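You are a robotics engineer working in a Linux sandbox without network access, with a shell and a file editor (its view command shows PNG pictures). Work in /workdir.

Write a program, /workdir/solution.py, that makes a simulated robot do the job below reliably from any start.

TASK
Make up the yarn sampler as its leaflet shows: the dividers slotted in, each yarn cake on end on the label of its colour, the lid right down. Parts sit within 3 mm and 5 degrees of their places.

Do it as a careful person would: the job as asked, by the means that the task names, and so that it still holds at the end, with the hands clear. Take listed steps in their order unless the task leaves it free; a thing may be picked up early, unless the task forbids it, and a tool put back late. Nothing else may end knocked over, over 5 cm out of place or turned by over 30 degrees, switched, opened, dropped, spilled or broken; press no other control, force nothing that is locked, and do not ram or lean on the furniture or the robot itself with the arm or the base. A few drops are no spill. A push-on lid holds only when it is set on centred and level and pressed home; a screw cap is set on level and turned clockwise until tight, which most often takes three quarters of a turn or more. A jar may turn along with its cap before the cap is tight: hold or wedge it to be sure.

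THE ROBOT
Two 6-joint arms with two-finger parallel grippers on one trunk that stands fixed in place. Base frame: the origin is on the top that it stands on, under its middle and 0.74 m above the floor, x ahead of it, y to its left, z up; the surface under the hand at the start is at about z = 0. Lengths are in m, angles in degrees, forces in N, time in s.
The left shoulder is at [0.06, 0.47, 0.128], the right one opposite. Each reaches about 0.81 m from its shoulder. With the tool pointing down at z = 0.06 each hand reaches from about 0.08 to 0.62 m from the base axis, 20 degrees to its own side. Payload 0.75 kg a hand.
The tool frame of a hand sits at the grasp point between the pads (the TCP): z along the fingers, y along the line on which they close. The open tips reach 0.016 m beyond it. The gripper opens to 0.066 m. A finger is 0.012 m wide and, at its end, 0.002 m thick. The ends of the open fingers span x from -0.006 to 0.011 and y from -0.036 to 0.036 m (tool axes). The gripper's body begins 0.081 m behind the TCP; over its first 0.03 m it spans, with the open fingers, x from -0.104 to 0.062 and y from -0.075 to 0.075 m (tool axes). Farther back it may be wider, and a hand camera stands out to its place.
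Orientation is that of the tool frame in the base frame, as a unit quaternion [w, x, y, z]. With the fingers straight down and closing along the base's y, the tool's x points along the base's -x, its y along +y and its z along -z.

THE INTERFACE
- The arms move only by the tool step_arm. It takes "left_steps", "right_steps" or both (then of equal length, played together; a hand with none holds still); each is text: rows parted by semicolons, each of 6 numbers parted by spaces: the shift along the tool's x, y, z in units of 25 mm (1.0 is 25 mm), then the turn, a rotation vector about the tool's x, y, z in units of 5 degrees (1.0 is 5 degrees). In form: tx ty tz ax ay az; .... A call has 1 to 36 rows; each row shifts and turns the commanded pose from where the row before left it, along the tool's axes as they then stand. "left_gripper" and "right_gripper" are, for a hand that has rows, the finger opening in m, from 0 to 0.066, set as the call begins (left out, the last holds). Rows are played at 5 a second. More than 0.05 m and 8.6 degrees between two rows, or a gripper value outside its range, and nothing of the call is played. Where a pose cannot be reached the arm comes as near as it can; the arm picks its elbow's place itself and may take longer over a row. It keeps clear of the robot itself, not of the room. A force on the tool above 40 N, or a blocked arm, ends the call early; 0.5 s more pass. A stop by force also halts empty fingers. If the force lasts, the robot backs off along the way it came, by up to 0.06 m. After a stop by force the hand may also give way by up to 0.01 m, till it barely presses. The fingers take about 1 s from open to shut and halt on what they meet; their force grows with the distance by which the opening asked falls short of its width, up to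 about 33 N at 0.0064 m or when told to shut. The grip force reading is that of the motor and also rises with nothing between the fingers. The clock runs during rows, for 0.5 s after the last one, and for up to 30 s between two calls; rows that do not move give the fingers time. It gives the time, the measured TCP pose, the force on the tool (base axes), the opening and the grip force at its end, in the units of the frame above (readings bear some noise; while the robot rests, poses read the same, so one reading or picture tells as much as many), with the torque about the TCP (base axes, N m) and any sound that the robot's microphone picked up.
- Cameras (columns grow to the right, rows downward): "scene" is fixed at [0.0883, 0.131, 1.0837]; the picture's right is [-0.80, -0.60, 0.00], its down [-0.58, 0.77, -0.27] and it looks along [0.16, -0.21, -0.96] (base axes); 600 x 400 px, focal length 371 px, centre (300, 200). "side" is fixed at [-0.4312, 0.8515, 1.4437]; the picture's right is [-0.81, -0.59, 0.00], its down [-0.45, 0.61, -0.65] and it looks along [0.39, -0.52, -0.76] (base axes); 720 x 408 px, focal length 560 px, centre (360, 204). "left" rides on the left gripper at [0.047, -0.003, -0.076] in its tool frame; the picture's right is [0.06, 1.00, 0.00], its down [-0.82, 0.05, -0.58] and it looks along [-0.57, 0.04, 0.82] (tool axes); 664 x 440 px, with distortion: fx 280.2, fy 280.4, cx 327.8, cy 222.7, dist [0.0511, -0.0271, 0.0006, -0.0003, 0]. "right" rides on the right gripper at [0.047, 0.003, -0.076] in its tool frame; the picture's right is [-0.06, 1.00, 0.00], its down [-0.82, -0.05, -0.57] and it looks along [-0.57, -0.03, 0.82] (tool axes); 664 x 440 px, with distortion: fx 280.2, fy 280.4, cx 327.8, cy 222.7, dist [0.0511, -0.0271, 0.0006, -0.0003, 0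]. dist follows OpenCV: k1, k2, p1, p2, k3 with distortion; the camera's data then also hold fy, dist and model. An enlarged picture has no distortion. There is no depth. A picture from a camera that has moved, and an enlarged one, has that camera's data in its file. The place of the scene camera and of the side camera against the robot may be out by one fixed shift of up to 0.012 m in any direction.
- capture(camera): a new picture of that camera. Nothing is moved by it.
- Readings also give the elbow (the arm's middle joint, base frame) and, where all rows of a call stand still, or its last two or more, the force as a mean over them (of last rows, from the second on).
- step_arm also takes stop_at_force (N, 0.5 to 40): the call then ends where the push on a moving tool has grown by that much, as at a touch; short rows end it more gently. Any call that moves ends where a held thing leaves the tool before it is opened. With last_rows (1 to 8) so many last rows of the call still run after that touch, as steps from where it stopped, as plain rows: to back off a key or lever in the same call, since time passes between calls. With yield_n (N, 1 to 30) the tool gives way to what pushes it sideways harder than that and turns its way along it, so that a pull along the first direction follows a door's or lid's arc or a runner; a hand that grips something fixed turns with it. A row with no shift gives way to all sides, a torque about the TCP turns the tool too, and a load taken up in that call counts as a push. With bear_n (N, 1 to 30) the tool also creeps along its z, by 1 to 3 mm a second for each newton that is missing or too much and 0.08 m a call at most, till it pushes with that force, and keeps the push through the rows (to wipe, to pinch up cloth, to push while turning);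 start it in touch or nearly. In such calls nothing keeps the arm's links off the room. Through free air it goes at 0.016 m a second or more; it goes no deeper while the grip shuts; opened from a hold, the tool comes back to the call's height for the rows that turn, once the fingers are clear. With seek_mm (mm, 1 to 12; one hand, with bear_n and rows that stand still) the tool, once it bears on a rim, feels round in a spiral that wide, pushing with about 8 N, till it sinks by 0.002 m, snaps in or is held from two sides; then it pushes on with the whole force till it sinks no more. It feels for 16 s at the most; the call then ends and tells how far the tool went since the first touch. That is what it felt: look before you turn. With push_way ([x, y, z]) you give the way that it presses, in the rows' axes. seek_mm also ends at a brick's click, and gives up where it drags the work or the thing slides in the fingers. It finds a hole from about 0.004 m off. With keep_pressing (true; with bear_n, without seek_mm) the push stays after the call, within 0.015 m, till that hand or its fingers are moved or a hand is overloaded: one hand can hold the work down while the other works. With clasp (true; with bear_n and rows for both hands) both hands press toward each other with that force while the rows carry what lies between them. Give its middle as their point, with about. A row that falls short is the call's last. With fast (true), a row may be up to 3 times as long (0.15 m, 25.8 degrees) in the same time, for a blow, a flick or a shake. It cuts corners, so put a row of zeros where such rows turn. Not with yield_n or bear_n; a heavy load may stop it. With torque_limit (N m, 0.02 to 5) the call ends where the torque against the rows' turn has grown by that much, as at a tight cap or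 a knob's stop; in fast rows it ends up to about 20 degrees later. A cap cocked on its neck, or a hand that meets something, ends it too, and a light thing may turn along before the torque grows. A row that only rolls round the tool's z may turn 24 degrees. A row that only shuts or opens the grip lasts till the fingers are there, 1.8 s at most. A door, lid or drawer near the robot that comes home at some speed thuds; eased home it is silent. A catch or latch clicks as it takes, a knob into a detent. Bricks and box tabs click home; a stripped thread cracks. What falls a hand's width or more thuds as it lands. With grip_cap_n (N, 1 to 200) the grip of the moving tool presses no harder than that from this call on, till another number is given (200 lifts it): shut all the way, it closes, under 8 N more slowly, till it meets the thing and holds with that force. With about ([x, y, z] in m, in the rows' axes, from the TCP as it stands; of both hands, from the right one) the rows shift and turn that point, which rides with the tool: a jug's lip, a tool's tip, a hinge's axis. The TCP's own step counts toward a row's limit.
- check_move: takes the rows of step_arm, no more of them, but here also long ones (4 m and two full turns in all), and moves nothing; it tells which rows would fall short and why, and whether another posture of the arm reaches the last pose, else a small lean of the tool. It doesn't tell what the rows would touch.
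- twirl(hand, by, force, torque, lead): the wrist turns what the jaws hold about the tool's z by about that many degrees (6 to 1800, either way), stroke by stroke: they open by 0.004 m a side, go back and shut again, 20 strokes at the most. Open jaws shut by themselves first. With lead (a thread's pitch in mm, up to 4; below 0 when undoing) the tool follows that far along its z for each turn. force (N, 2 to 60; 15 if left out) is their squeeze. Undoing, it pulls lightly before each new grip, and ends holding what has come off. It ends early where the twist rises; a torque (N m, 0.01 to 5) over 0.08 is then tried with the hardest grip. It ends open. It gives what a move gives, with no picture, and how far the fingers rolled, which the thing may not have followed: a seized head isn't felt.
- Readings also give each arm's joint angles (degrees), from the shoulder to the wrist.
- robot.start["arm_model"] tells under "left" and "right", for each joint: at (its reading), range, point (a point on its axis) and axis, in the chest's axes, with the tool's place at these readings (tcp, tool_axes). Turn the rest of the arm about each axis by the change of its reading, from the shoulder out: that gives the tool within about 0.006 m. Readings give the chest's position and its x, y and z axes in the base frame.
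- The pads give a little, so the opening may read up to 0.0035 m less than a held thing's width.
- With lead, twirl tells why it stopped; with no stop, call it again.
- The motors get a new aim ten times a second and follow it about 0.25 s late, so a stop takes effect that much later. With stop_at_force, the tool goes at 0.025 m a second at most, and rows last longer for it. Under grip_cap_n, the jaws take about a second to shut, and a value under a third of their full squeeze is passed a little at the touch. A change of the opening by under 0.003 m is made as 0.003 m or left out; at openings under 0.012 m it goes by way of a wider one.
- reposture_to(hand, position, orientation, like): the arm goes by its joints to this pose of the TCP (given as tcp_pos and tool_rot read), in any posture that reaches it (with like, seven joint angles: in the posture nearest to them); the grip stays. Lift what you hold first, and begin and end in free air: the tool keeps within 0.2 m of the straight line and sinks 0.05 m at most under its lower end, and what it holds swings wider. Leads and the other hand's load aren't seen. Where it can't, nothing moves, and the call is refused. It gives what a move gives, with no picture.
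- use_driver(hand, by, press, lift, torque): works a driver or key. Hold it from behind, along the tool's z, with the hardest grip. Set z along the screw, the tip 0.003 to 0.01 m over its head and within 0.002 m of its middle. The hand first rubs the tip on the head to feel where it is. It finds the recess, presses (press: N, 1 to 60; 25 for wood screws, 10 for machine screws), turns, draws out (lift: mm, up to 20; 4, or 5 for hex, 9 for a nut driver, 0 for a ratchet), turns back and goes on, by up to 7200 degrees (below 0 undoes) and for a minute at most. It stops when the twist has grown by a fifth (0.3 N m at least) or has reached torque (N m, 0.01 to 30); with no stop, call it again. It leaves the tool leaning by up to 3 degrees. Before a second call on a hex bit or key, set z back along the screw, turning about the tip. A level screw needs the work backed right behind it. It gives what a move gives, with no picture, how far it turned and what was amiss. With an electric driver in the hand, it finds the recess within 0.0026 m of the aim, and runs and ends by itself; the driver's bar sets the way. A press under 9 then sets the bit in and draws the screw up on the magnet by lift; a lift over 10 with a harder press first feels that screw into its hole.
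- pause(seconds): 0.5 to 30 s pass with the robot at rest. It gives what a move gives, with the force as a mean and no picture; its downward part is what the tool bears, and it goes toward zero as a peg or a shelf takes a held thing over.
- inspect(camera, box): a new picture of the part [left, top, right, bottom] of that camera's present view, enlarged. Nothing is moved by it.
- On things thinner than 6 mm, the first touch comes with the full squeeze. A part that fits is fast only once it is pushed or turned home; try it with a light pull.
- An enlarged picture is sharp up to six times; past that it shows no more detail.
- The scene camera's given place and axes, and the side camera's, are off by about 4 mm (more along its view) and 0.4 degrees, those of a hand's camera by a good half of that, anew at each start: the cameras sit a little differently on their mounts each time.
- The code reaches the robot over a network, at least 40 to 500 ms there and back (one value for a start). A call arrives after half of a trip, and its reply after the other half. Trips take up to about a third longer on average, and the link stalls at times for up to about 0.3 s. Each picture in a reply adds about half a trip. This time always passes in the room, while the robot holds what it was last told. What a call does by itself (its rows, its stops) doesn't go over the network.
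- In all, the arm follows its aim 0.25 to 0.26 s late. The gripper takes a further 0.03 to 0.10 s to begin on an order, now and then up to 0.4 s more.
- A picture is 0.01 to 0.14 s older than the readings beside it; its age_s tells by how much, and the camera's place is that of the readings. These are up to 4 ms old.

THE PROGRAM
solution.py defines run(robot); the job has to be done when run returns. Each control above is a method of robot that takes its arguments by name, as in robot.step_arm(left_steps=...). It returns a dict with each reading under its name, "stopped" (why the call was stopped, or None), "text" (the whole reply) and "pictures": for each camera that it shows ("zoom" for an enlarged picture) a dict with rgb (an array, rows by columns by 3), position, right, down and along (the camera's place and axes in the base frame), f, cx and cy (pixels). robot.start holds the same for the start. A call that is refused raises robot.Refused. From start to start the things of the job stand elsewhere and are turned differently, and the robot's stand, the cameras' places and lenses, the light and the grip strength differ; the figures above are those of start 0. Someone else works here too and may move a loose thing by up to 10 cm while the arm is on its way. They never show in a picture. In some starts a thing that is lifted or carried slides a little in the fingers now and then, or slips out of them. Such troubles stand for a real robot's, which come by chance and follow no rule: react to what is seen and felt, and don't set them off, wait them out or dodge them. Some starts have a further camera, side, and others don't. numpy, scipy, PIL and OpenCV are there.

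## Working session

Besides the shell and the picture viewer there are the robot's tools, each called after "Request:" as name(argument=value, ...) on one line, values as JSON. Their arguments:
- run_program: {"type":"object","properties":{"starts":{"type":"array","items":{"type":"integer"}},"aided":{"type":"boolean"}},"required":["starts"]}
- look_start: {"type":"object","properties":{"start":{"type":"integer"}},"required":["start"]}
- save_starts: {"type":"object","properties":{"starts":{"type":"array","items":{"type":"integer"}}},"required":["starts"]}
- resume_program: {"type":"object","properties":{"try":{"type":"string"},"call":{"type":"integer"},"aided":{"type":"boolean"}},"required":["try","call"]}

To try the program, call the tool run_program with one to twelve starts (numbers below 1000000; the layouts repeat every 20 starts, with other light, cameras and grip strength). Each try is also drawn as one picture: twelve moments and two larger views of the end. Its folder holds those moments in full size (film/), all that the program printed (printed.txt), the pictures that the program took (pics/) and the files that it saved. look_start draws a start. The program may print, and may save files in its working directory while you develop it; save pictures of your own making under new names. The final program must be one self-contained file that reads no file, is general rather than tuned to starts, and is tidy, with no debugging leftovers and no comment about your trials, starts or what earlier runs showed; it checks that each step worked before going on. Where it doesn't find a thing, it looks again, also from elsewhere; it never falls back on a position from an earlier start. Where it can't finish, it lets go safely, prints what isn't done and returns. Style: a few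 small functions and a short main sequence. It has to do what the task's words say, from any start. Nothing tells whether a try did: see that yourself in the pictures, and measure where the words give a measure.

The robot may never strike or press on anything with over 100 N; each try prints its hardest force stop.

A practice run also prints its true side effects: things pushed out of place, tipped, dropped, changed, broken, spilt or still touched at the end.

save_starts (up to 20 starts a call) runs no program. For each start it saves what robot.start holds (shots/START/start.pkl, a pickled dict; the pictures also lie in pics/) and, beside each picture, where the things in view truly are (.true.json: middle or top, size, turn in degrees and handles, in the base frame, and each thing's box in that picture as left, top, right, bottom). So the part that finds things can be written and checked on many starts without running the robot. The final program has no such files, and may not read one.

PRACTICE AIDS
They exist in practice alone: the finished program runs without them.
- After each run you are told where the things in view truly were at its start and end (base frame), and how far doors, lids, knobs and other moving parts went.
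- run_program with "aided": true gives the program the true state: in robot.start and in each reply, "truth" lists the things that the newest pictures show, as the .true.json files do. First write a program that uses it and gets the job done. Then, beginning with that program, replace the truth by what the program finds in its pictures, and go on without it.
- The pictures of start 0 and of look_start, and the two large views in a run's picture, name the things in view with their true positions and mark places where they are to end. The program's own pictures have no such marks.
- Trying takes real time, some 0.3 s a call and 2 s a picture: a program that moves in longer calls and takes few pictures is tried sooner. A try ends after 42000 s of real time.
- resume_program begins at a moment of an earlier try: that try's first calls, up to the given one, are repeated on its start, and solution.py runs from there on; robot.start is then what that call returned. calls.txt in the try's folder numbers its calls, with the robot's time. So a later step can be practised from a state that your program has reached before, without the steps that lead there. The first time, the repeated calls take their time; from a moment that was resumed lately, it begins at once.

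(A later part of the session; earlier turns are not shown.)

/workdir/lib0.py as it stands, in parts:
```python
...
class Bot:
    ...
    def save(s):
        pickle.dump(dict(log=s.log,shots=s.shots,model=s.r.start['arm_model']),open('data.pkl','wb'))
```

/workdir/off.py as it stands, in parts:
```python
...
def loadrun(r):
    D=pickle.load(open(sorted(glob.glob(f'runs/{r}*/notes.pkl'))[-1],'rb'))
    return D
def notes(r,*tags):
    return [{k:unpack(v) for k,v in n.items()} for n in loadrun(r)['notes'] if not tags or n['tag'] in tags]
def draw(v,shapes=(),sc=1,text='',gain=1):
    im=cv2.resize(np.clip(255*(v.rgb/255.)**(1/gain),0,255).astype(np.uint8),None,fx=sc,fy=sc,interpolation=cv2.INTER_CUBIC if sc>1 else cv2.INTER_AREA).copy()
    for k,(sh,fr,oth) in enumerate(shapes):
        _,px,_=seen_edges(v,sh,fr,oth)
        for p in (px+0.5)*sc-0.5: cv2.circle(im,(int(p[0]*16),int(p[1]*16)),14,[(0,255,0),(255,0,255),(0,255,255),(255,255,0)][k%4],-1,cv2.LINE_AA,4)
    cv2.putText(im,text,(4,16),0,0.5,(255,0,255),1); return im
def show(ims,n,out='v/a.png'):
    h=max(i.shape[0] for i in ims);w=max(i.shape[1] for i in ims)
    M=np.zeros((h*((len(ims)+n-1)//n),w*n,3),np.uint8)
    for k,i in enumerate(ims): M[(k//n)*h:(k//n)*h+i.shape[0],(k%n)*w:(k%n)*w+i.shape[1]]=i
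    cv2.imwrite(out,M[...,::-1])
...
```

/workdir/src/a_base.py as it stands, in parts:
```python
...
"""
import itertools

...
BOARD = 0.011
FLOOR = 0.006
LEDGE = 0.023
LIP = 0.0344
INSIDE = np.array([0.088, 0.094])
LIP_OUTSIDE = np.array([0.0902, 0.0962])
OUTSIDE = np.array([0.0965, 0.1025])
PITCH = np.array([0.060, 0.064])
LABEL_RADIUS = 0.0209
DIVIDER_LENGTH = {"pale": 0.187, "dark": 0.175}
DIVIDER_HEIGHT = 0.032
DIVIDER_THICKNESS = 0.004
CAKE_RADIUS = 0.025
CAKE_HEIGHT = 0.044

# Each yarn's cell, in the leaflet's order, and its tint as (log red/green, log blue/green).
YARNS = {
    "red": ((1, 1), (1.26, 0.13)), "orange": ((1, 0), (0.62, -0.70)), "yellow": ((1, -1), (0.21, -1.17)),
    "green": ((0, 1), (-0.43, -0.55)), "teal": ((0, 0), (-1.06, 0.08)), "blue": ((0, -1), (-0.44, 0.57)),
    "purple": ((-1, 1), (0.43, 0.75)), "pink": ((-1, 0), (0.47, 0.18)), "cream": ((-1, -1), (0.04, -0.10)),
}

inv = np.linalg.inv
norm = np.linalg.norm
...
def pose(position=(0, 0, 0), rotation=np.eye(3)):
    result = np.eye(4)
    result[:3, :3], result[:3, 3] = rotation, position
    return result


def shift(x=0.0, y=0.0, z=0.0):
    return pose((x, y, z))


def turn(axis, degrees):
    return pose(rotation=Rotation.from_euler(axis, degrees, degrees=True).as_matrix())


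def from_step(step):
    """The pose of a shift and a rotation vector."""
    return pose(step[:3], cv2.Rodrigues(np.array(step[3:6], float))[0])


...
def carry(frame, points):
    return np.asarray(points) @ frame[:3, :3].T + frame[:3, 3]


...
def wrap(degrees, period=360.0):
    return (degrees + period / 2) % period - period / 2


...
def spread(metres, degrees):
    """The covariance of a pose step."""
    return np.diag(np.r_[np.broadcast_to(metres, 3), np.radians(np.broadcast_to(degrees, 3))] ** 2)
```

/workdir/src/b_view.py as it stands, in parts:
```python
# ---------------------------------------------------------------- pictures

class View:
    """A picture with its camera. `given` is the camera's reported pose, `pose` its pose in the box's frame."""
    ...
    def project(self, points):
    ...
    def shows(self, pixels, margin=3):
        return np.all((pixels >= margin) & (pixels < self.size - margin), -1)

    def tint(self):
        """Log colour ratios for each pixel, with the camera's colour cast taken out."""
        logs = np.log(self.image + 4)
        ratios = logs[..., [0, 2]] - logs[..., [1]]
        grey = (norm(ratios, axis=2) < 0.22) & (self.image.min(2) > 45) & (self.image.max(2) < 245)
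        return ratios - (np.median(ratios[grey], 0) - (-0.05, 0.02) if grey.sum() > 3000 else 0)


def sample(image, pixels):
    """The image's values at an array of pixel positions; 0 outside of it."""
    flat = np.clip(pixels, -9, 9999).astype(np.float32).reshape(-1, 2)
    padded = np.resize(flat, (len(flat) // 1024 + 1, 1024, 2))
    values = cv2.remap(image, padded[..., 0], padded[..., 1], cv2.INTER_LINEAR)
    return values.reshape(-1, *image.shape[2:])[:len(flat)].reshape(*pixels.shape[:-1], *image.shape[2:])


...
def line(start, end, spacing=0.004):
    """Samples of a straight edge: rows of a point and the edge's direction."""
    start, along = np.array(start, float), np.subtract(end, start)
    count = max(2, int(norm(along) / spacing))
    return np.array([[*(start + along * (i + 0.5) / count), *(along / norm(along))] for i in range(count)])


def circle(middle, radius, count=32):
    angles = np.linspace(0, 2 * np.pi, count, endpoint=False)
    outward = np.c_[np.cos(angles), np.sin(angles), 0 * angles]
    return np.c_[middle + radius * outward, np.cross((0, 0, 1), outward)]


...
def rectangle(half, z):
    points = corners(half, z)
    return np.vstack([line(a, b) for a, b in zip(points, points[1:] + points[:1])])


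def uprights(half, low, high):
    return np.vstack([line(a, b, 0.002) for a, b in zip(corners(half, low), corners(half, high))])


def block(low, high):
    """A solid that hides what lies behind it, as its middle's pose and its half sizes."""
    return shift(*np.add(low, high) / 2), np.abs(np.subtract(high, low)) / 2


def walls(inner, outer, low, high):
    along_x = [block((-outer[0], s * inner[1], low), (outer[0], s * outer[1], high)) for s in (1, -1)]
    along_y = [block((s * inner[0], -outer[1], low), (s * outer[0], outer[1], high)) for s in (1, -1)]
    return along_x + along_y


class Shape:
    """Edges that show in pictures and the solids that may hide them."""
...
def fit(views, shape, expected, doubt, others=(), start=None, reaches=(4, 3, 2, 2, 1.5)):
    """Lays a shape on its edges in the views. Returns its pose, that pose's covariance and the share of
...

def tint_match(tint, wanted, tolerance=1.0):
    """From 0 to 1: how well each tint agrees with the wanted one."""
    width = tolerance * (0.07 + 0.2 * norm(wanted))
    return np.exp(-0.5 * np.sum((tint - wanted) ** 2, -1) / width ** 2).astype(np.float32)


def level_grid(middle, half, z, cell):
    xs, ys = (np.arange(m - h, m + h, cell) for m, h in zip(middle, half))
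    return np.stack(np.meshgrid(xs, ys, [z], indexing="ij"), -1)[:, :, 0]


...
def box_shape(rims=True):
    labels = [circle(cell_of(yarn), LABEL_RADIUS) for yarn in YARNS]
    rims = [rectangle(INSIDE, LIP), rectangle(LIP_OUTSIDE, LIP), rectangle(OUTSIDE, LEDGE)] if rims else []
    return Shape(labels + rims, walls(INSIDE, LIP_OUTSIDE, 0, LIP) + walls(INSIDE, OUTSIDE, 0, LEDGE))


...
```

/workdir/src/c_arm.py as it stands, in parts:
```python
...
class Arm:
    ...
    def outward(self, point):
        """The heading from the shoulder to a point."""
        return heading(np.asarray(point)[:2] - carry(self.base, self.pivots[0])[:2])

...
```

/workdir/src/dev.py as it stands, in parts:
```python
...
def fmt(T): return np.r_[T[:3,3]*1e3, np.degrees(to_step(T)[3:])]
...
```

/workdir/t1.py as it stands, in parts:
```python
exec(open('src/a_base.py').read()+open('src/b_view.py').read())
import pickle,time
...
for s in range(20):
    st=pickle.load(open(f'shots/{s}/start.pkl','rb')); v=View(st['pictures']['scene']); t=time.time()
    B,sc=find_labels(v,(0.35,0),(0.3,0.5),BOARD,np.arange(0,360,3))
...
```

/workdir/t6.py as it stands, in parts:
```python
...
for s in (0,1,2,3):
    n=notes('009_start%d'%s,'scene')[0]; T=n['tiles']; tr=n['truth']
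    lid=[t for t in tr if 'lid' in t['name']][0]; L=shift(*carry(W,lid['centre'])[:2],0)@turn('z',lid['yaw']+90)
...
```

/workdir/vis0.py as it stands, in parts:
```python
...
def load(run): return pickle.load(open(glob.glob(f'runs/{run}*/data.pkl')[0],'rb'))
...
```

```bash
cd /workdir && cat > t7.py <<'E'
exec(open('off.py').read())
D=loadrun('010')
for name,kw,r in D['log'][-9:]:
    if name=='step_arm': print(r['right_tcp_pos'],r['right_joint angles'],r['right_elbow'],r['right_contact_force'])
N=notes('010','geo')
ims=[draw(n['view'],[(box_shape(),np.eye(4),[])],0.52) for n in N]
show(ims,4)
E
python t7.py
```

```text
[0.1809, -0.1394, 0.1283] [84.7, -3.3, 0.0, 118.1, -31.0, 60.7, 90.8] [0.064, -0.428, 0.431] [1.4, 7.2, 0.0]
[0.1845, -0.1444, 0.0859] [84.3, 0.7, 0.0, 122.8, -34.2, 54.4, 96.1] [0.066, -0.4068, 0.4271] [-0.4, 2.1, 3.9]
[0.1846, -0.1445, 0.0855] [84.3, 0.7, 0.0, 122.9, -34.3, 54.3, 96.1] [0.066, -0.4068, 0.4271] [0.4, 0.6, 3.6]
[0.1785, -0.1443, 0.1257] [85.5, -3.2, 0.0, 118.7, -31.6, 61.8, 91.6] [0.0631, -0.4282, 0.431] [1.1, -0.7, -4.7]
[0.1929, -0.3638, 0.2046] [48.6, -34.5, 0.0, 125.9, -8.5, 91.9, 49.1] [-0.02, -0.5611, 0.4088] [-0.4, -2.6, -0.5]
```

View /workdir/v/a.png

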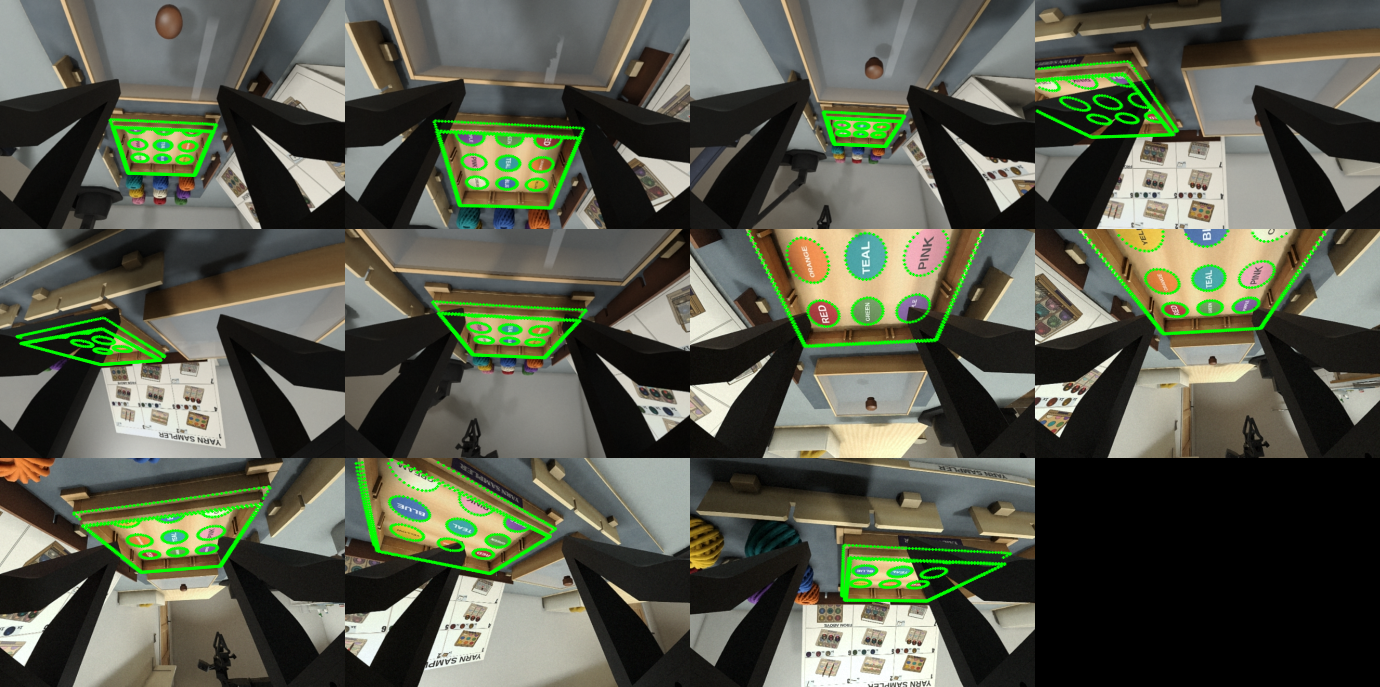

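```bash
cd /workdir && ls runs/010_start19/film; python -c "
from PIL import Image
im=Image.open('runs/010_start19/film.png'); print(im.size); w,h=im.size; im.crop((0,int(h*0.6),w,h)).save('v/b.png')"
```

```text
00_0s.png
01_19s.png
02_34s.png
03_58s.png
04_75s.png
05_88s.png
06_111s.png
07_134s.png
08_166s.png
09_195s.png
10_217s.png
11_248s.png
(1280, 1000)
```

View /workdir/v/b.png

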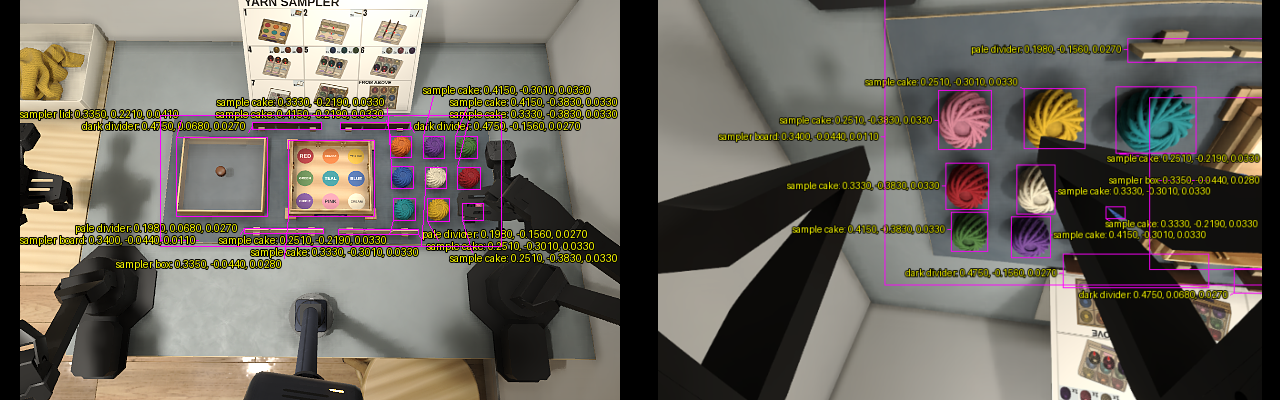

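```bash
cd /workdir && cat > t8.py <<'E'
exec(open('off.py').read())
ims=[]
for s in range(20):
    st=pickle.load(open(f'shots/{s}/start.pkl','rb')); v=View(st['pictures']['scene'])
    g=level_grid((0.08,0),(0.3,0.62),0,0.0036)[::-1,::-1]
    im=np.clip(sample(v.image,v.project(g))*1.2,0,255).astype(np.uint8).copy()
    f=lambda x,y:(int((0.62-y)/0.0036),int((0.38-x)/0.0036))
    for x in (0,0.1): cv2.line(im,f(x,-0.6),f(x,0.6),(0,255,0),1)
    cv2.line(im,f(0.1,0),f(-0.1,0),(0,255,0),1)
    cv2.circle(im,f(*v.pose[:2,3]),3,(255,0,255),-1); cv2.putText(im,str(s),(4,16),0,0.5,(255,0,255),1)
    ims.append(im)
show(ims,4)
E
python t8.py
```

```text
(no output)
```

View /workdir/v/a.png

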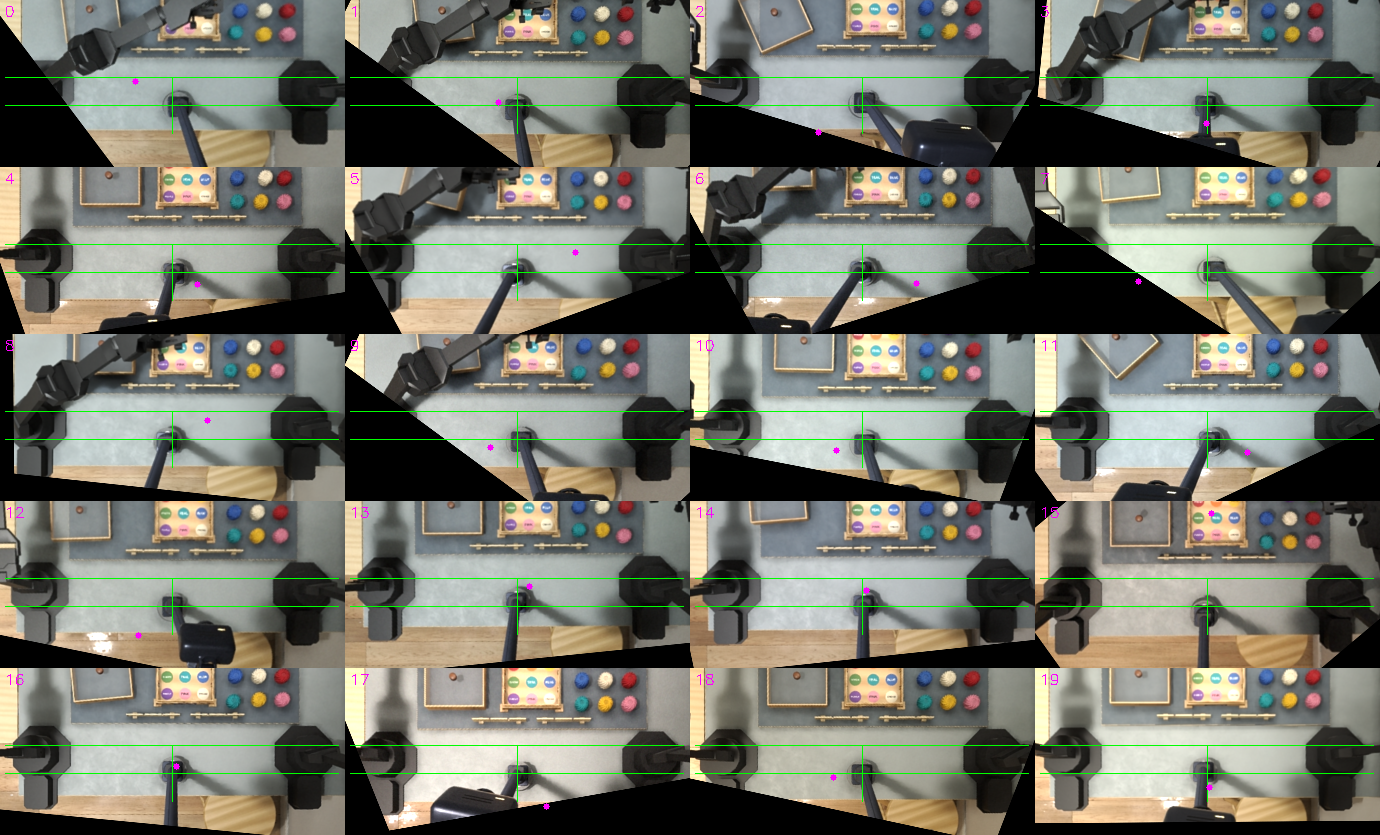

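```bash
cd /workdir && cat > t9.py <<'E'
exec(open('off.py').read())
N=notes('010','geo')
def section(views,ys,zs,xs):
    acc=np.zeros((len(zs),len(ys),3))
    for k,v in enumerate(views):
        P=np.stack(np.meshgrid(xs,ys,zs,indexing='ij'),-1); px=v.project(P); ok=v.shows(px)&(sample(v.image,px).max(-1)>28)
        c=(sample(v.image,px)*ok[...,None]).sum(0)/np.maximum(ok.sum(0),1)[...,None]
        g=np.hypot(*[norm(np.gradient(np.log(c+10),axis=a),axis=-1) for a in (0,1)])*cv2.erode((ok.sum(0)>3).astype(np.uint8),np.ones((5,5)))
        g=np.clip(g/0.03,0,1)**2
        acc+=g.T[::-1,:,None]*np.array([(1,0,0),(0,1,0),(0,0.3,1),(.6,.6,0),(0,.6,.6),(.6,0,.6)][k%6])
    im=np.clip(acc*200,0,255).astype(np.uint8).copy(); d=ys[1]-ys[0]
    for y in np.arange(np.ceil(ys[0]/0.005)*5,ys[-1]*1e3,5):
        u=int((y/1e3-ys[0])/d); im[:,u]=np.maximum(im[:,u],70); cv2.putText(im,'%d'%y,(u+2,12),0,0.4,(255,255,255))
    for z in np.arange(0,zs[-1]*1e3,5):
        u=len(zs)-1-int((z/1e3-zs[0])/d); im[u]=np.maximum(im[u],70); cv2.putText(im,'%d'%z,(2,u-2),0,0.4,(255,255,255))
    return im
xs=np.arange(-0.022,0.022,0.002); zs=np.arange(-0.002,0.046,0.00008)
def best(n,c): return min([z for z in n['zooms']]+[n['view']],key=lambda z:norm(z.project(np.array(c))-z.size/2)+(1e3 if z is n['view'] else 0))
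a=section([best(N[i],(0,0.1,0.02)) for i in (0,1,5,6,7)],np.arange(0.085,0.115,0.00008),zs,xs)
b=section([best(N[i],(0,0.165,0.02)) for i in (0,1,5,6,7)],np.arange(0.15,0.185,0.00008),zs,xs)
c=np.vstack([draw(best(N[5],(0,0.1,0.02)),sc=0.68),draw(best(N[6],(0,0.165,0.02)),sc=0.68)])
show([a,b,c],3)
E
python t9.py
```

```text
(no output)
```

View /workdir/v/a.png

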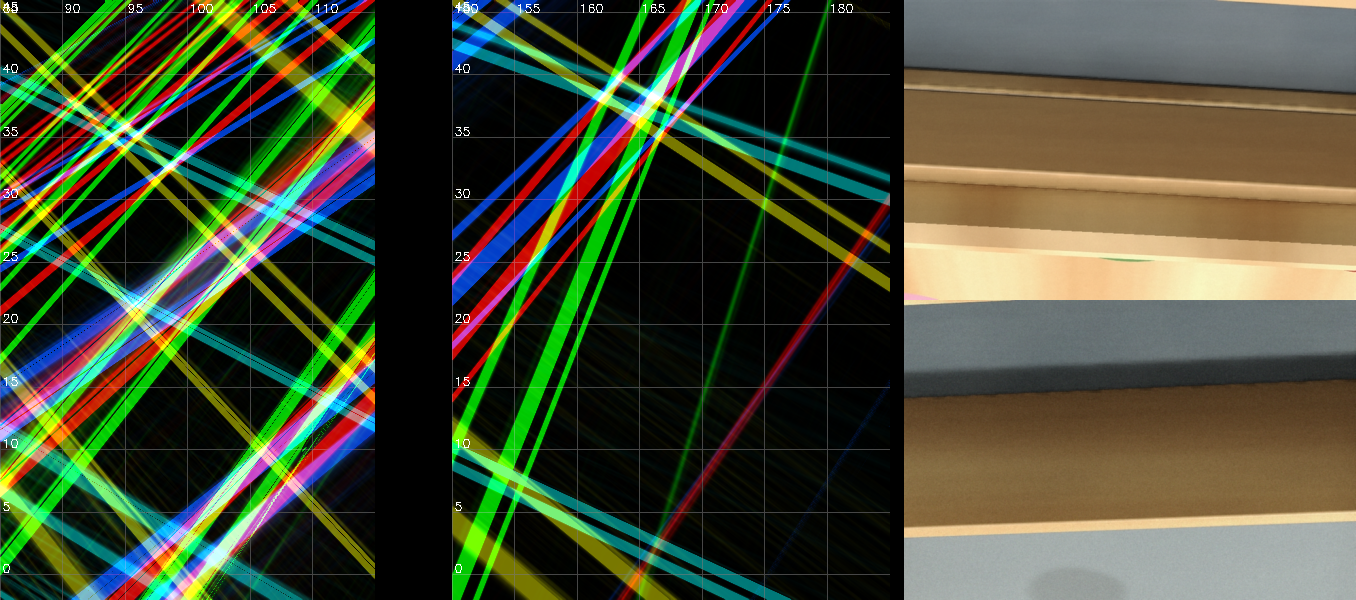

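```bash
cd /workdir && cat > t9.py <<'E'
exec(open('off.py').read())
N=notes('010','geo')
def best(n,c): return min([z for z in n['zooms']]+[n['view']],key=lambda z:norm(z.project(np.array(c))-z.size/2)+(1e3 if z is n['view'] else 0))
knob=Shape([circle((0,0,z),r,40) for z,r in ((0.0383,0.007),(0.044,0.011),(0.055,0.011))]+[line((0,0,0.038),(0,0,0.0595),0.001)])
def divider_shape(kind):
    L,H,T=DIVIDER_LENGTH[kind]/2,DIVIDER_HEIGHT,DIVIDER_THICKNESS/2; n=PITCH[1]/2 if kind=='pale' else PITCH[0]/2
    E=[rectangle((L,T),H),rectangle((L,T),0),uprights((L,T),0,H)]
    for s in(1,-1):
        for w in (0.0025,-0.0025):
            for y in (T,-T): E.append(line((s*n+w,y,H/2),(s*n+w,y,H if kind=='pale' else 0),0.002))
    return Shape(E,[block((-L,-T,0),(L,T,H))])
ims=[draw(best(N[i],(0,0.265,0.045)),[(knob,shift(0,0.265,0),[])],0.68) for i in (0,2,4,6,7,9)]
ims+=[draw(best(N[i],(-0.137,y,0.016)),[(divider_shape('pale'),shift(-0.137,0.112*np.sign(y),0)@turn('z',90),[])],0.68,gain=1.4) for i,y in ((3,0.112),(4,0.112),(10,-0.08))]
show(ims,3)
E
python t9.py
```

```text
(no output)
```

View /workdir/v/a.png

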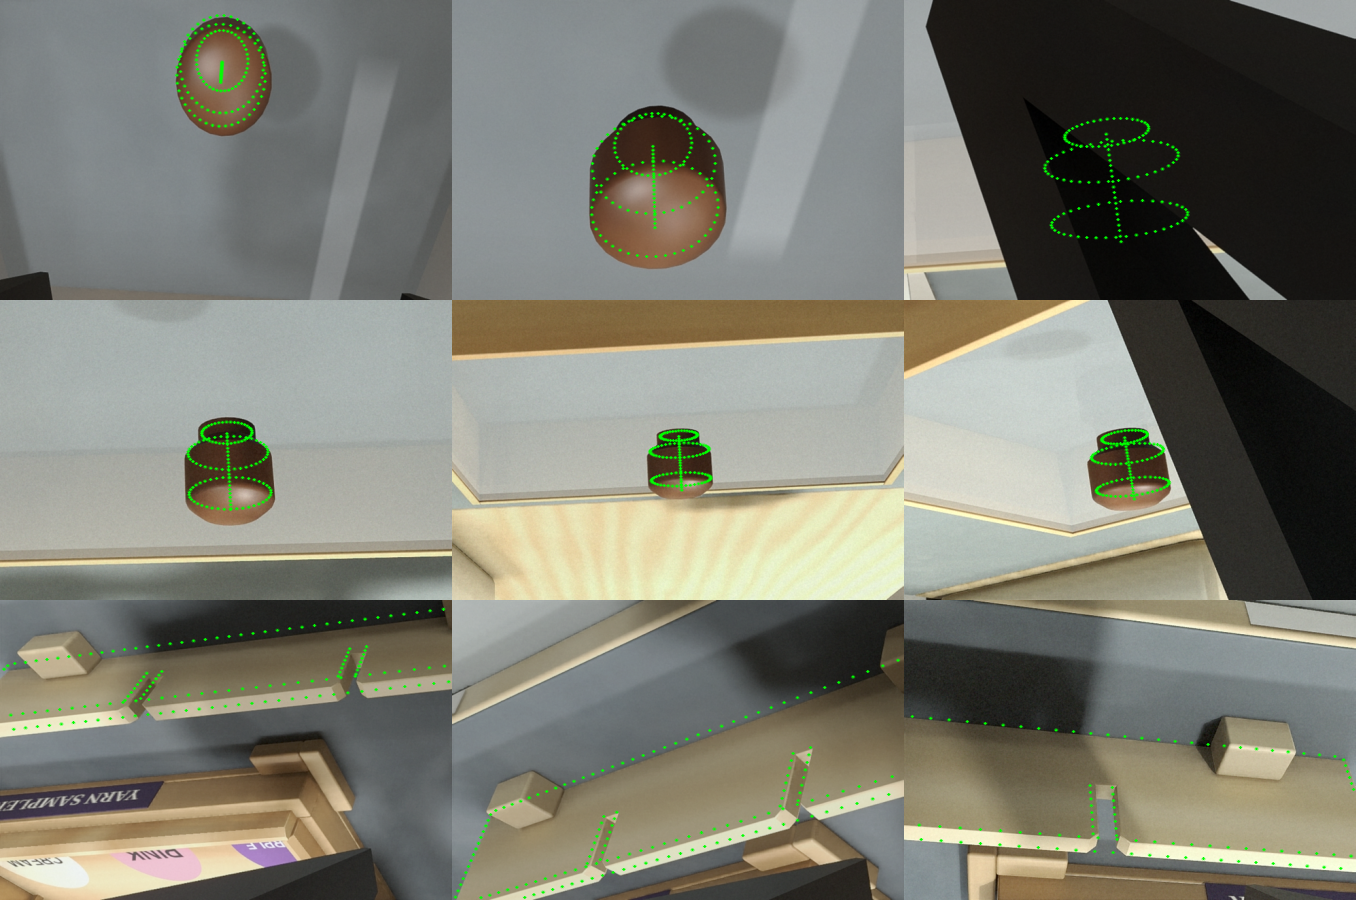

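```bash
cd /workdir && cp -r src src_old && python - <<'E'
s=open('src/a_base.py').read()
s=s.replace("LEDGE = 0.023\n","LEDGE = 0.0225\n")
s=s.replace("CAKE_HEIGHT = 0.044\n","""CAKE_HEIGHT = 0.044
LID_HEIGHT = 0.0383
LID_WALL = 0.0036
KNOB_RADIUS = 0.0118
KNOB_TOP = 0.059
""")
s=s.replace('''"cream": ((-1, -1), (0.04, -0.10)),
}
''','''"cream": ((-1, -1), (0.07, -0.14)),
}
GROUND_TINT = (-0.08, 0.05)
WOOD_TINT = (0.10, -0.18)
BROWN_TINT = (0.26, -0.14)
''')
open('src/a_base.py','w').write(s)

s=open('src/b_view.py').read()
a=s.index("    def tint(self):"); b=s.index("def sample(")
s=s[:a]+'''    def frame_round(self, points):
        """The part of the picture to enlarge so that it holds the points."""
        pixels = self.project(points)
        half = self.size / 2 * np.clip(np.max(np.ptp(pixels, axis=0) / self.size), 1 / 6, 0.95)
        middle = np.clip((pixels.min(0) + pixels.max(0)) / 2, half, self.size - half)
        return np.round(np.r_[middle - half, middle + half]).tolist()

    @functools.cached_property
    def tint(self):
        """Log colour ratios for each pixel, with the camera's colour cast taken out."""
        logs = np.log(self.image + 4)
        ratios = logs[..., [0, 2]] - logs[..., [1]]
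        grey = (norm(ratios, axis=2) < 0.22) & (self.image.min(2) > 45) & (self.image.max(2) < 245)
        return ratios - (np.median(ratios[grey], 0) - np.float32([-0.05, 0.02]) if grey.sum() > 3000 else 0)

    def matches(self, points, tint):
        """For each point, how well it agrees with the tint and whether it is seen at all, from 0 to 1."""
        pixels = self.project(points)
        seen = np.float32(sample(self.image, pixels).max(-1) > 26)
        off = np.sum((sample(self.tint, pixels) - tint) ** 2, -1) / (0.07 + 0.22 * norm(tint)) ** 2
        return np.float32(np.stack([seen * np.exp(-off / 2), seen], -1))


'''+s[b:]
s=s[:s.index("def tint_match(")]+'''def best_fit(views, shape, expected, doubt, others=(), tries=24):
    """The best of fits begun from poses all round the expected one."""
    steps = np.random.default_rng(0).multivariate_normal(np.zeros(6), doubt, tries) * (np.arange(tries) > 0)[:, None]
    fits = [fit(views, shape, expected, doubt, others, expected @ from_step(step), (10, 7, 5, 3, 2)) for step in steps]
    start = max(fits, key=lambda result: result[2])[0]
    return fit(views, shape, expected, doubt, others, start, (2, 1.5, 1.5))


'''
open('src/b_view.py','w').write(s)
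s=open('src/a_base.py').read().replace("import itertools","import functools\nimport itertools")
open('src/a_base.py','w').write(s)
E
cat > src/c_find.py <<'E'
# ---------------------------------------------------------------- finding the parts

def level_grid(middle, half, z, cell):
    xs, ys = (m + cell * np.arange(-round(h / cell), round(h / cell) + 1) for m, h in zip(middle, half))
    return np.stack(np.meshgrid(xs, ys, [z], indexing="ij"), -1)[:, :, 0]


def disc_mean(values, radius):
    """The mean of a map over a disc round each of its cells."""
    reach = np.arange(-int(radius), int(radius) + 1)
    disc = (np.hypot(*np.meshgrid(reach, reach)) <= radius).astype(np.float32)
    return cv2.filter2D(values, -1, disc / disc.sum(), borderType=cv2.BORDER_CONSTANT)


def search(views, marks, middle, half, yaws, ground=0.0, taken=(), cell=0.002):
    """Searches a level area, but for the places taken, for marks: discs of a radius and tint at given
    points. Returns the best pose and how well it matches, from 0 to 1."""
    area, border = level_grid(middle, half, ground, cell), 75
    layers = []
    for points, radius, tint in marks:
        grid = level_grid(middle, np.add(half, border * cell), ground + points[0][2], cell)
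        layers.append(disc_mean(sum(view.matches(grid, tint) for view in views), radius / cell))
    barred = sum(np.all(np.abs(carry(inv(place), area)[..., :2]) < OUTSIDE + 0.005, -1) for place in taken)
    best = (-np.inf, None)
    for yaw in yaws:
        score = -9.0 * barred
        for (points, _, _), layer in zip(marks, layers):
            steps = np.round(carry(turn("z", yaw), points)[:, :2] / cell).astype(int) + border
            mean = sum(layer[i:i + area.shape[0], j:j + area.shape[1]] for i, j in steps) / len(steps)
            score = score + np.log(0.02 + (mean[..., 0] + 0.02) / (mean[..., 1] + 0.1)) / len(marks)
        peak = np.unravel_index(score.argmax(), score.shape)
        best = max(best, (score[peak], shift(*area[peak]) @ turn("z", yaw)), key=lambda found: found[0])
    return best[1], np.exp(best[0])


def cell_of(yarn):
    return np.r_[PITCH * YARNS[yarn][0], FLOOR]


def label_marks():
    return [([cell_of(yarn)], LABEL_RADIUS, 0.72 * np.array(YARNS[yarn][1])) for yarn in YARNS if yarn != "cream"]


def box_shape(rims=True):
    labels = [circle(cell_of(yarn), LABEL_RADIUS) for yarn in YARNS]
    rims = [rectangle(INSIDE, LIP), rectangle(LIP_OUTSIDE, LIP), rectangle(OUTSIDE, LEDGE)] if rims else []
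    return Shape(labels + rims, walls(INSIDE, LIP_OUTSIDE, 0, LIP) + walls(INSIDE, OUTSIDE, 0, LEDGE))


def divider_marks(kind):
    end, tint = DIVIDER_LENGTH[kind] / 2, WOOD_TINT if kind == "pale" else BROWN_TINT
    strip = line((-end, 0, DIVIDER_HEIGHT), (end, 0, DIVIDER_HEIGHT), 0.008)[:, :3]
    beside = np.vstack([strip[::2] + (0, side, 0) for side in (0.007, -0.007)])
    tips = [[(side * (end - 0.005), 0, DIVIDER_HEIGHT) for side in (1, -1)]]
    beyond = [(side * (end + 0.012), 0, DIVIDER_HEIGHT) for side in (1, -1)]
    return [(strip, 0.001, tint), (tips[0], 0.001, tint), (beside, 0.002, GROUND_TINT), (beyond, 0.004, GROUND_TINT)]


def divider_shape(kind):
    """A divider lies along x, its origin in the middle of its lower edge."""
    half = (DIVIDER_LENGTH[kind] / 2, DIVIDER_THICKNESS / 2)
    notch, mouth = (PITCH[1] / 2, DIVIDER_HEIGHT - 0.002) if kind == "pale" else (PITCH[0] / 2, 0.002)
    sides = [line((x + dx, y, DIVIDER_HEIGHT / 2), (x + dx, y, mouth), 0.002)
             for x in (notch, -notch) for dx in (0.0024, -0.0024) for y in (half[1], -half[1])]
    edges = [rectangle(half, 0), rectangle(half, DIVIDER_HEIGHT), uprights(half, 0, DIVIDER_HEIGHT), *sides]
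    return Shape(edges, [block((-half[0], -half[1], 0), (*half, DIVIDER_HEIGHT))])


def lid_marks():
    frame = rectangle(OUTSIDE - LID_WALL / 2, LID_HEIGHT)[::4, :3]
    pane = rectangle(OUTSIDE / 2, LID_HEIGHT)[::8, :3]
    return [(frame, 0.001, WOOD_TINT), ([(0, 0, KNOB_TOP - 0.003)], 0.009, BROWN_TINT), (pane, 0.004, GROUND_TINT)]


def lid_shape():
    inner = OUTSIDE - LID_WALL
    edges = [rectangle(OUTSIDE, LID_HEIGHT), rectangle(inner, LID_HEIGHT), rectangle(OUTSIDE, 0),
             uprights(OUTSIDE, 0, LID_HEIGHT)]
    return Shape(edges, walls(inner, OUTSIDE, 0, LID_HEIGHT))


def swirl(view, grid, cell):
    """How much the picture round each point of the grid looks like a cake's end: a round dimple from
    which the strands wind outward."""
    grey = np.log(sample(view.image, view.project(grid)).max(-1) + 8)
    slope = np.gradient(grey, axis=0) + 1j * np.gradient(grey, axis=1)
    grain = slope ** 2 / (np.abs(slope) ** 2 + (30 * cell) ** 2)
    offsets = level_grid((0, 0), (0.019, 0.019), 0, cell) @ (1, 1j, 0)
    radius = np.abs(offsets)
    weight = 3 * ((radius > 0.007) & (radius < 0.0095)) + 1j * ((radius > 0.012) & (radius < 0.019))
    pattern = weight * np.exp(2j * np.angle(offsets)) / np.abs(weight).sum()
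    return cv2.filter2D(grain.real, -1, pattern.real) + cv2.filter2D(grain.imag, -1, pattern.imag)


def find_cakes(views, middle, half, ground=0.0):
    """The cakes that stand on end in a level area: the middle of each one's foot, by its yarn."""
    cell = 0.001 if max(half) > 0.02 else 0.0004
    grid = level_grid(middle, np.add(half, 0.02), ground + CAKE_HEIGHT - 0.0005, cell)
    score = np.max([swirl(view, grid, cell) for view in views], 0)
    peaks = (score == cv2.dilate(score, np.ones((31, 31), np.uint8))) & (score > 0.25)
    cakes = {}
    for top in grid[peaks][np.argsort(score[peaks])]:
        ring = circle(top, 0.013)[:, :3]
        view = min(views, key=lambda view: norm(view.project(top) - view.size / 2))
        tint = np.median(sample(view.tint, view.project(ring)), 0)
        yarn = min(YARNS, key=lambda yarn: norm(tint - YARNS[yarn][1]))
        if norm(tint - YARNS[yarn][1]) < 0.15 + 0.3 * norm(tint) and np.all(np.abs(top[:2] - middle[:2]) < half):
            cakes[yarn] = np.r_[top[:2], ground]
    return cakes


E
git init -q 2>/dev/null; mv src/c_arm.py src/d_arm.py
cat > t10.py <<'E'
exec(open('off.py').read())
W=inv(shift(0.335,-0.044,0.011)); names=list(YARNS)
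for s in (0,1,2,3):
    n=notes('009_start%d'%s,'scene')[0]; T=n['tiles']; tr=n['truth']
    t0=time.time(); v=n['view']; v.pose=v.given
    B,sc=search([v],label_marks(),(0.35,0),(0.25,0.4),np.arange(0,360,3),BOARD); print(s,'box',fmt(B),sc,time.time()-t0)
    lid=[t for t in tr if 'lid' in t['name']][0]; L0=shift(*carry(W,lid['centre'])[:2],0)@turn('z',wrap(lid['yaw']+90,180))
    t0=time.time(); L,sc=search(T,lid_marks(),(0,0),(0.18,0.45),np.arange(-90,90,2),taken=[np.eye(4)]); print(' lid',fmt(inv(L0)@L),sc,time.time()-t0)
    L,cov,sh=fit(T,lid_shape(),L,spread(0.003,1)); print('   fit',fmt(inv(L0)@L),sh,'next best',search(T,lid_marks(),(0,0),(0.18,0.45),np.arange(-90,90,2),taken=[np.eye(4),L])[1])
    for kind in ('pale','dark'):
        tk=[np.eye(4),L]
        for k in range(3):
            t0=time.time(); D,sc=search(T,divider_marks(kind),(0,0),(0.18,0.45),np.arange(-90,90,2),taken=tk); tk.append(D); print(' ',kind,fmt(D),'%.2f'%sc,'%.1f'%(time.time()-t0))
    t0=time.time(); C=find_cakes(T,(0,0),(0.18,0.45)); ck=[carry(W,t['centre']) for t in tr if 'cake' in t['name']]
    print('  cakes',len(C),np.array([(C[y]-c)[:2]*1e3 if y in C else (99,99) for y,c in zip(names,ck)]).T,time.time()-t0)
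    for n in notes('009_start%d'%s,'div'):
        c=carry(W,n['thing']['centre']); c[2]=0; kind=n['thing']['name'][:4]; v=n['view']
        D,sc=search([v],divider_marks(kind),c,(0.11,0.11),np.arange(0,180,2)); D2,cov,sh=fit([v],divider_shape(kind),D,spread((0.004,0.003,0.001),(0.3,0.3,1)),reaches=(6,4,3,2,1.5))
        print('   hand',kind,fmt(shift(*-c)@D),'%.2f'%sc,fmt(inv(shift(*c)@turn('z',90))@D2),'%.2f'%sh)
    for n in notes('009_start%d'%s,'lid'):
        v=n['view']; L,sc=search([v],lid_marks(),L0[:2,3],(0.11,0.11),np.arange(-90,90,2)); L2,cov,sh=fit([v],lid_shape(),L,spread((0.003,0.003,0.003),(1,1,2)),reaches=(6,4,3,2,1.5))
        print('   hand lid',fmt(inv(L0)@L),'%.2f'%sc,fmt(inv(L0)@L2),'%.2f'%sh)
    for n in notes('009_start%d'%s,'cake'):
        c=carry(W,n['thing']['centre']); C=find_cakes([n['view']],c,(0.13,0.13)); print('   hand cakes',{y:np.round((C[y]-ck[names.index(y)])[:2]*1e3).tolist() for y in C})
E
python t10.py
```

```text
0 box [334. -58.  11.   0.   0.   0.] 0.60477304 0.7022449970245361
 lid [ 0.38 -5.08  0.    0.    0.    1.  ] 0.8557139739509667 0.6288092136383057
   fit [-0.5  -3.48 -2.25  0.01  0.71  0.43] 0.8134034165571616 next best 0.5873987784865792
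  pale [-138. -110.    0.    0.    0.  -90.] 0.88 0.6
  pale [-138.  110.    0.    0.    0.  -90.] 0.88 0.6
  pale [100. 362.   0.   0.   0. -82.] 0.75 0.6
  dark [138. 110.   0.   0.   0. -90.] 0.79 0.6
  dark [ 140. -114.    0.    0.    0.  -90.] 0.77 0.6
  dark [ 152. -220.    0.    0.    0.  -74.] 0.60 0.6
  cakes 9 [[ 0.  0.  0.  0.  0.  0.  0.  0.  0.]
 [ 0. -0.  1.  1.  0.  1.  0.  1.  1.]] 0.23161864280700684
   hand pale [ 4. 38.  0.  0.  0. 82.] 0.78 [37.52 -3.8   0.02  0.    0.   -7.18] 0.41
   hand dark [ 0.  0.  0.  0.  0. 90.] 0.77 [-0.32 -0.32 -0.02 -0.02  0.01 -0.08] 0.72
   hand pale [  4. -40.   0.   0.   0.  94.] 0.77 [-38.59  -2.84   0.06   0.    -0.     3.11] 0.42
   hand dark [ 0.  2.  0.  0.  0. 90.] 0.82 [ 2.46 -0.26 -0.02 -0.05 -0.01  0.16] 0.94
   hand lid [0.24 1.99 0.   0.   0.   1.  ] 0.83 [ 1.68  1.11  0.33 -0.02 -0.23  0.52] 0.83
   hand lid [2.23 1.74 0.   0.   0.   1.  ] 0.80 [2.6  1.16 0.1  0.7  0.38 1.33] 0.82
   hand cakes {'green': [1.0, 2.0], 'cream': [2.0, 0.0], 'purple': [1.0, 0.0], 'yellow': [2.0, 1.0], 'red': [2.0, 1.0]}
   hand cakes {'cream': [-1.0, 1.0], 'teal': [1.0, -1.0]}
   hand cakes {'blue': [2.0, -1.0], 'orange': [0.0, -1.0], 'teal': [2.0, 0.0], 'cream': [1.0, 0.0], 'green': [0.0, 1.0]}
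1 box [322. -36.  11.   0.   0.   0.] 0.7124822 0.6785552501678467
 lid [0. 0. 0. 0. 0. 0.] 0.8285755910024255 0.6133880615234375
   fit [-0.75  0.77 -2.77  0.21  0.7  -0.19] 0.9311475409836065 next best 0.613207413399431
  pale [-138.  110.    0.    0.    0.  -90.] 0.85 0.6
  pale [-138. -114.    0.    0.    0.  -90.] 0.85 0.6
  pale [-170. -296.    0.    0.    0.  -90.] 0.75 0.6
  dark [ 140. -114.    0.    0.    0.  -90.] 0.80 0.6
  dark [140. 114.   0.   0.   0. -90.] 0.78 0.6
  dark [ 150. -230.    0.    0.    0.  -74.] 0.59 0.6
  cakes 9 [[ 0.  0.  0.  0.  0.  0.  0.  0.  0.]
 [ 1. -0.  1.  1. -0.  1.  0.  1.  1.]] 0.22468996047973633
   hand pale [-2. 34.  0.  0.  0. 96.] 0.74 [34.47  1.91 -0.01  0.    0.    6.26] 0.22
   hand dark [ 2.  6.  0.  0.  0. 90.] 0.72 [ 5.62 -1.85  0.01  0.06  0.   -0.29] 0.80
   hand pale [  2. -36.   0.   0.   0.  94.] 0.80 [-37.28  -2.2   -0.05   0.01   0.     3.97] 0.35
   hand dark [ 0. -6.  0.  0.  0. 90.] 0.80 [-7.31 -0.19 -0.13 -0.14  0.   -0.06] 0.70
   hand lid [0. 0. 0. 0. 0. 0.] 0.82 [ 0.36 -1.13  0.02 -0.12 -0.18 -0.28] 0.99
   hand lid [0.28 1.98 0.   0.   0.   0.  ] 0.76 [ 0.09  3.02  0.27 -0.05 -0.03 -0.27] 0.76
   hand cakes {'green': [0.0, 3.0], 'purple': [1.0, 0.0], 'yellow': [2.0, -1.0], 'red': [1.0, 0.0]}
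   hand cakes {'blue': [-1.0, 0.0], 'cream': [-1.0, 1.0], 'teal': [1.0, 0.0]}
   hand cakes {'blue': [3.0, -2.0], 'orange': [0.0, -1.0], 'purple': [-1.0, 0.0], 'cream': [0.0, 0.0], 'green': [1.0, 0.0], 'teal': [1.0, -1.0]}
2 box [340. -42.  11.   0.   0.   0.] 0.6651808 0.6391396522521973
 lid [ 1.32  0.51  0.    0.    0.   -0.  ] 0.807842690894017 0.5853478908538818
   fit [-0.    0.41 -1.33  0.18 -0.16 -0.11] 0.9985507246376811 next best 0.5761882187483218
  pale [-138.  108.    0.    0.    0.  -90.] 0.81 0.6
  pale [-138. -114.    0.    0.    0.  -90.] 0.79 0.6
  pale [-174. -292.    0.    0.    0.  -90.] 0.78 0.6
  dark [140. 110.   0.   0.   0. -90.] 0.80 0.6
  dark [ 140. -116.    0.    0.    0.  -90.] 0.78 0.6
  dark [-130.  304.    0.    0.    0.  -66.] 0.59 0.6
  cakes 9 [[ 0. -1.  0. -1.  0.  0.  0.  0. -1.]
 [ 1.  1.  1.  1.  1.  1.  1.  1.  1.]] 0.212432861328125
   hand pale [ 0. 32.  0.  0.  0. 86.] 0.76 [31.87 -0.23  0.01  0.01  0.   -3.74] 0.23
   hand dark [-14. 104.   0.   0.   0. 100.] 0.62 [103.98  14.03   0.     0.     0.     9.98] 0.08
   hand pale [  4. -36.   0.   0.   0.  94.] 0.78 [-35.4   -3.64   0.01  -0.01   0.     3.72] 0.27
   hand dark [ 2. -2.  0.  0.  0. 90.] 0.82 [-7.17 -1.43 -0.19 -0.21  0.    0.11] 0.60
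   hand lid [-1.63 -3.65  0.    0.    0.   -0.  ] 0.78 [-2.63 -2.07 -0.74 -0.21 -0.02  0.07] 1.00
   hand lid [-1.63 -3.65  0.    0.    0.   -0.  ] 0.78 [-1.06 -2.48 -0.52 -0.21  0.06 -0.05] 1.00
   hand cakes {'cream': [3.0, 1.0], 'green': [2.0, 3.0], 'purple': [3.0, 1.0], 'red': [3.0, 1.0], 'yellow': [2.0, 2.0]}
   hand cakes {'blue': [-0.0, 0.0], 'cream': [-0.0, 0.0], 'teal': [1.0, 0.0]}
   hand cakes {'blue': [3.0, 0.0], 'orange': [2.0, 1.0], 'green': [2.0, 1.0], 'cream': [2.0, 1.0], 'teal': [2.0, 1.0]}
3 box [330. -38.  11.   0.   0.   0.] 0.6567746 0.6586875915527344
 lid [ 0.52 -1.93  0.    0.    0.   -1.  ] 0.7962838206153905 0.6265270709991455
   fit [ 0.95 -0.86 -3.13 -0.34 -0.15 -0.33] 0.9282868525896414 next best 0.6040909377841555
  pale [-138.  114.    0.    0.    0.  -90.] 0.82 0.6
  pale [-138. -116.    0.    0.    0.  -90.] 0.81 0.6
  pale [-172. -302.    0.    0.    0.  -90.] 0.76 0.6
  dark [ 140. -114.    0.    0.    0.  -90.] 0.79 0.6
  dark [140. 114.   0.   0.   0. -90.] 0.79 0.6
  dark [132.  -8.   0.   0.   0.  84.] 0.59 0.6
  cakes 9 [[ 0.  0.  0.  0.  0.  0.  0.  0.  0.]
 [ 1.  1.  1.  1. -0. -0.  0.  1.  1.]] 0.23298263549804688
   hand pale [ 2. 36.  0.  0.  0. 84.] 0.78 [36.68 -2.56 -0.02  0.01  0.   -6.27] 0.29
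   hand dark [ 0.  6.  0.  0.  0. 90.] 0.76 [ 5.48  0.31 -0.01 -0.04  0.   -0.12] 0.62
   hand pale [  2. -38.   0.   0.   0.  94.] 0.81 [-38.08  -1.74  -0.01   0.01   0.     3.47] 0.39
   hand dark [ 2. -2.  0.  0.  0. 90.] 0.79 [-2.86 -1.48 -0.14 -0.18  0.02  0.38] 0.57
   hand lid [ 1.41  2.45  0.    0.    0.   -1.  ] 0.77 [ 0.32  1.24 -3.93  0.06 -0.12 -0.2 ] 1.00
   hand lid [-1.55  5.8   0.    0.    0.   -5.  ] 0.68 [-1.47  5.28 -0.54 -0.09  0.05 -4.24] 0.30
   hand cakes {'green': [1.0, 2.0], 'purple': [1.0, 0.0], 'yellow': [1.0, 0.0], 'red': [2.0, 0.0]}
   hand cakes {'blue': [-1.0, 0.0], 'cream': [-1.0, 1.0], 'teal': [0.0, 0.0]}
   hand cakes {'purple': [-1.0, 3.0], 'blue': [2.0, -1.0], 'orange': [1.0, 0.0], 'cream': [1.0, 0.0], 'green': [0.0, 0.0], 'teal': [1.0, 0.0]}
```

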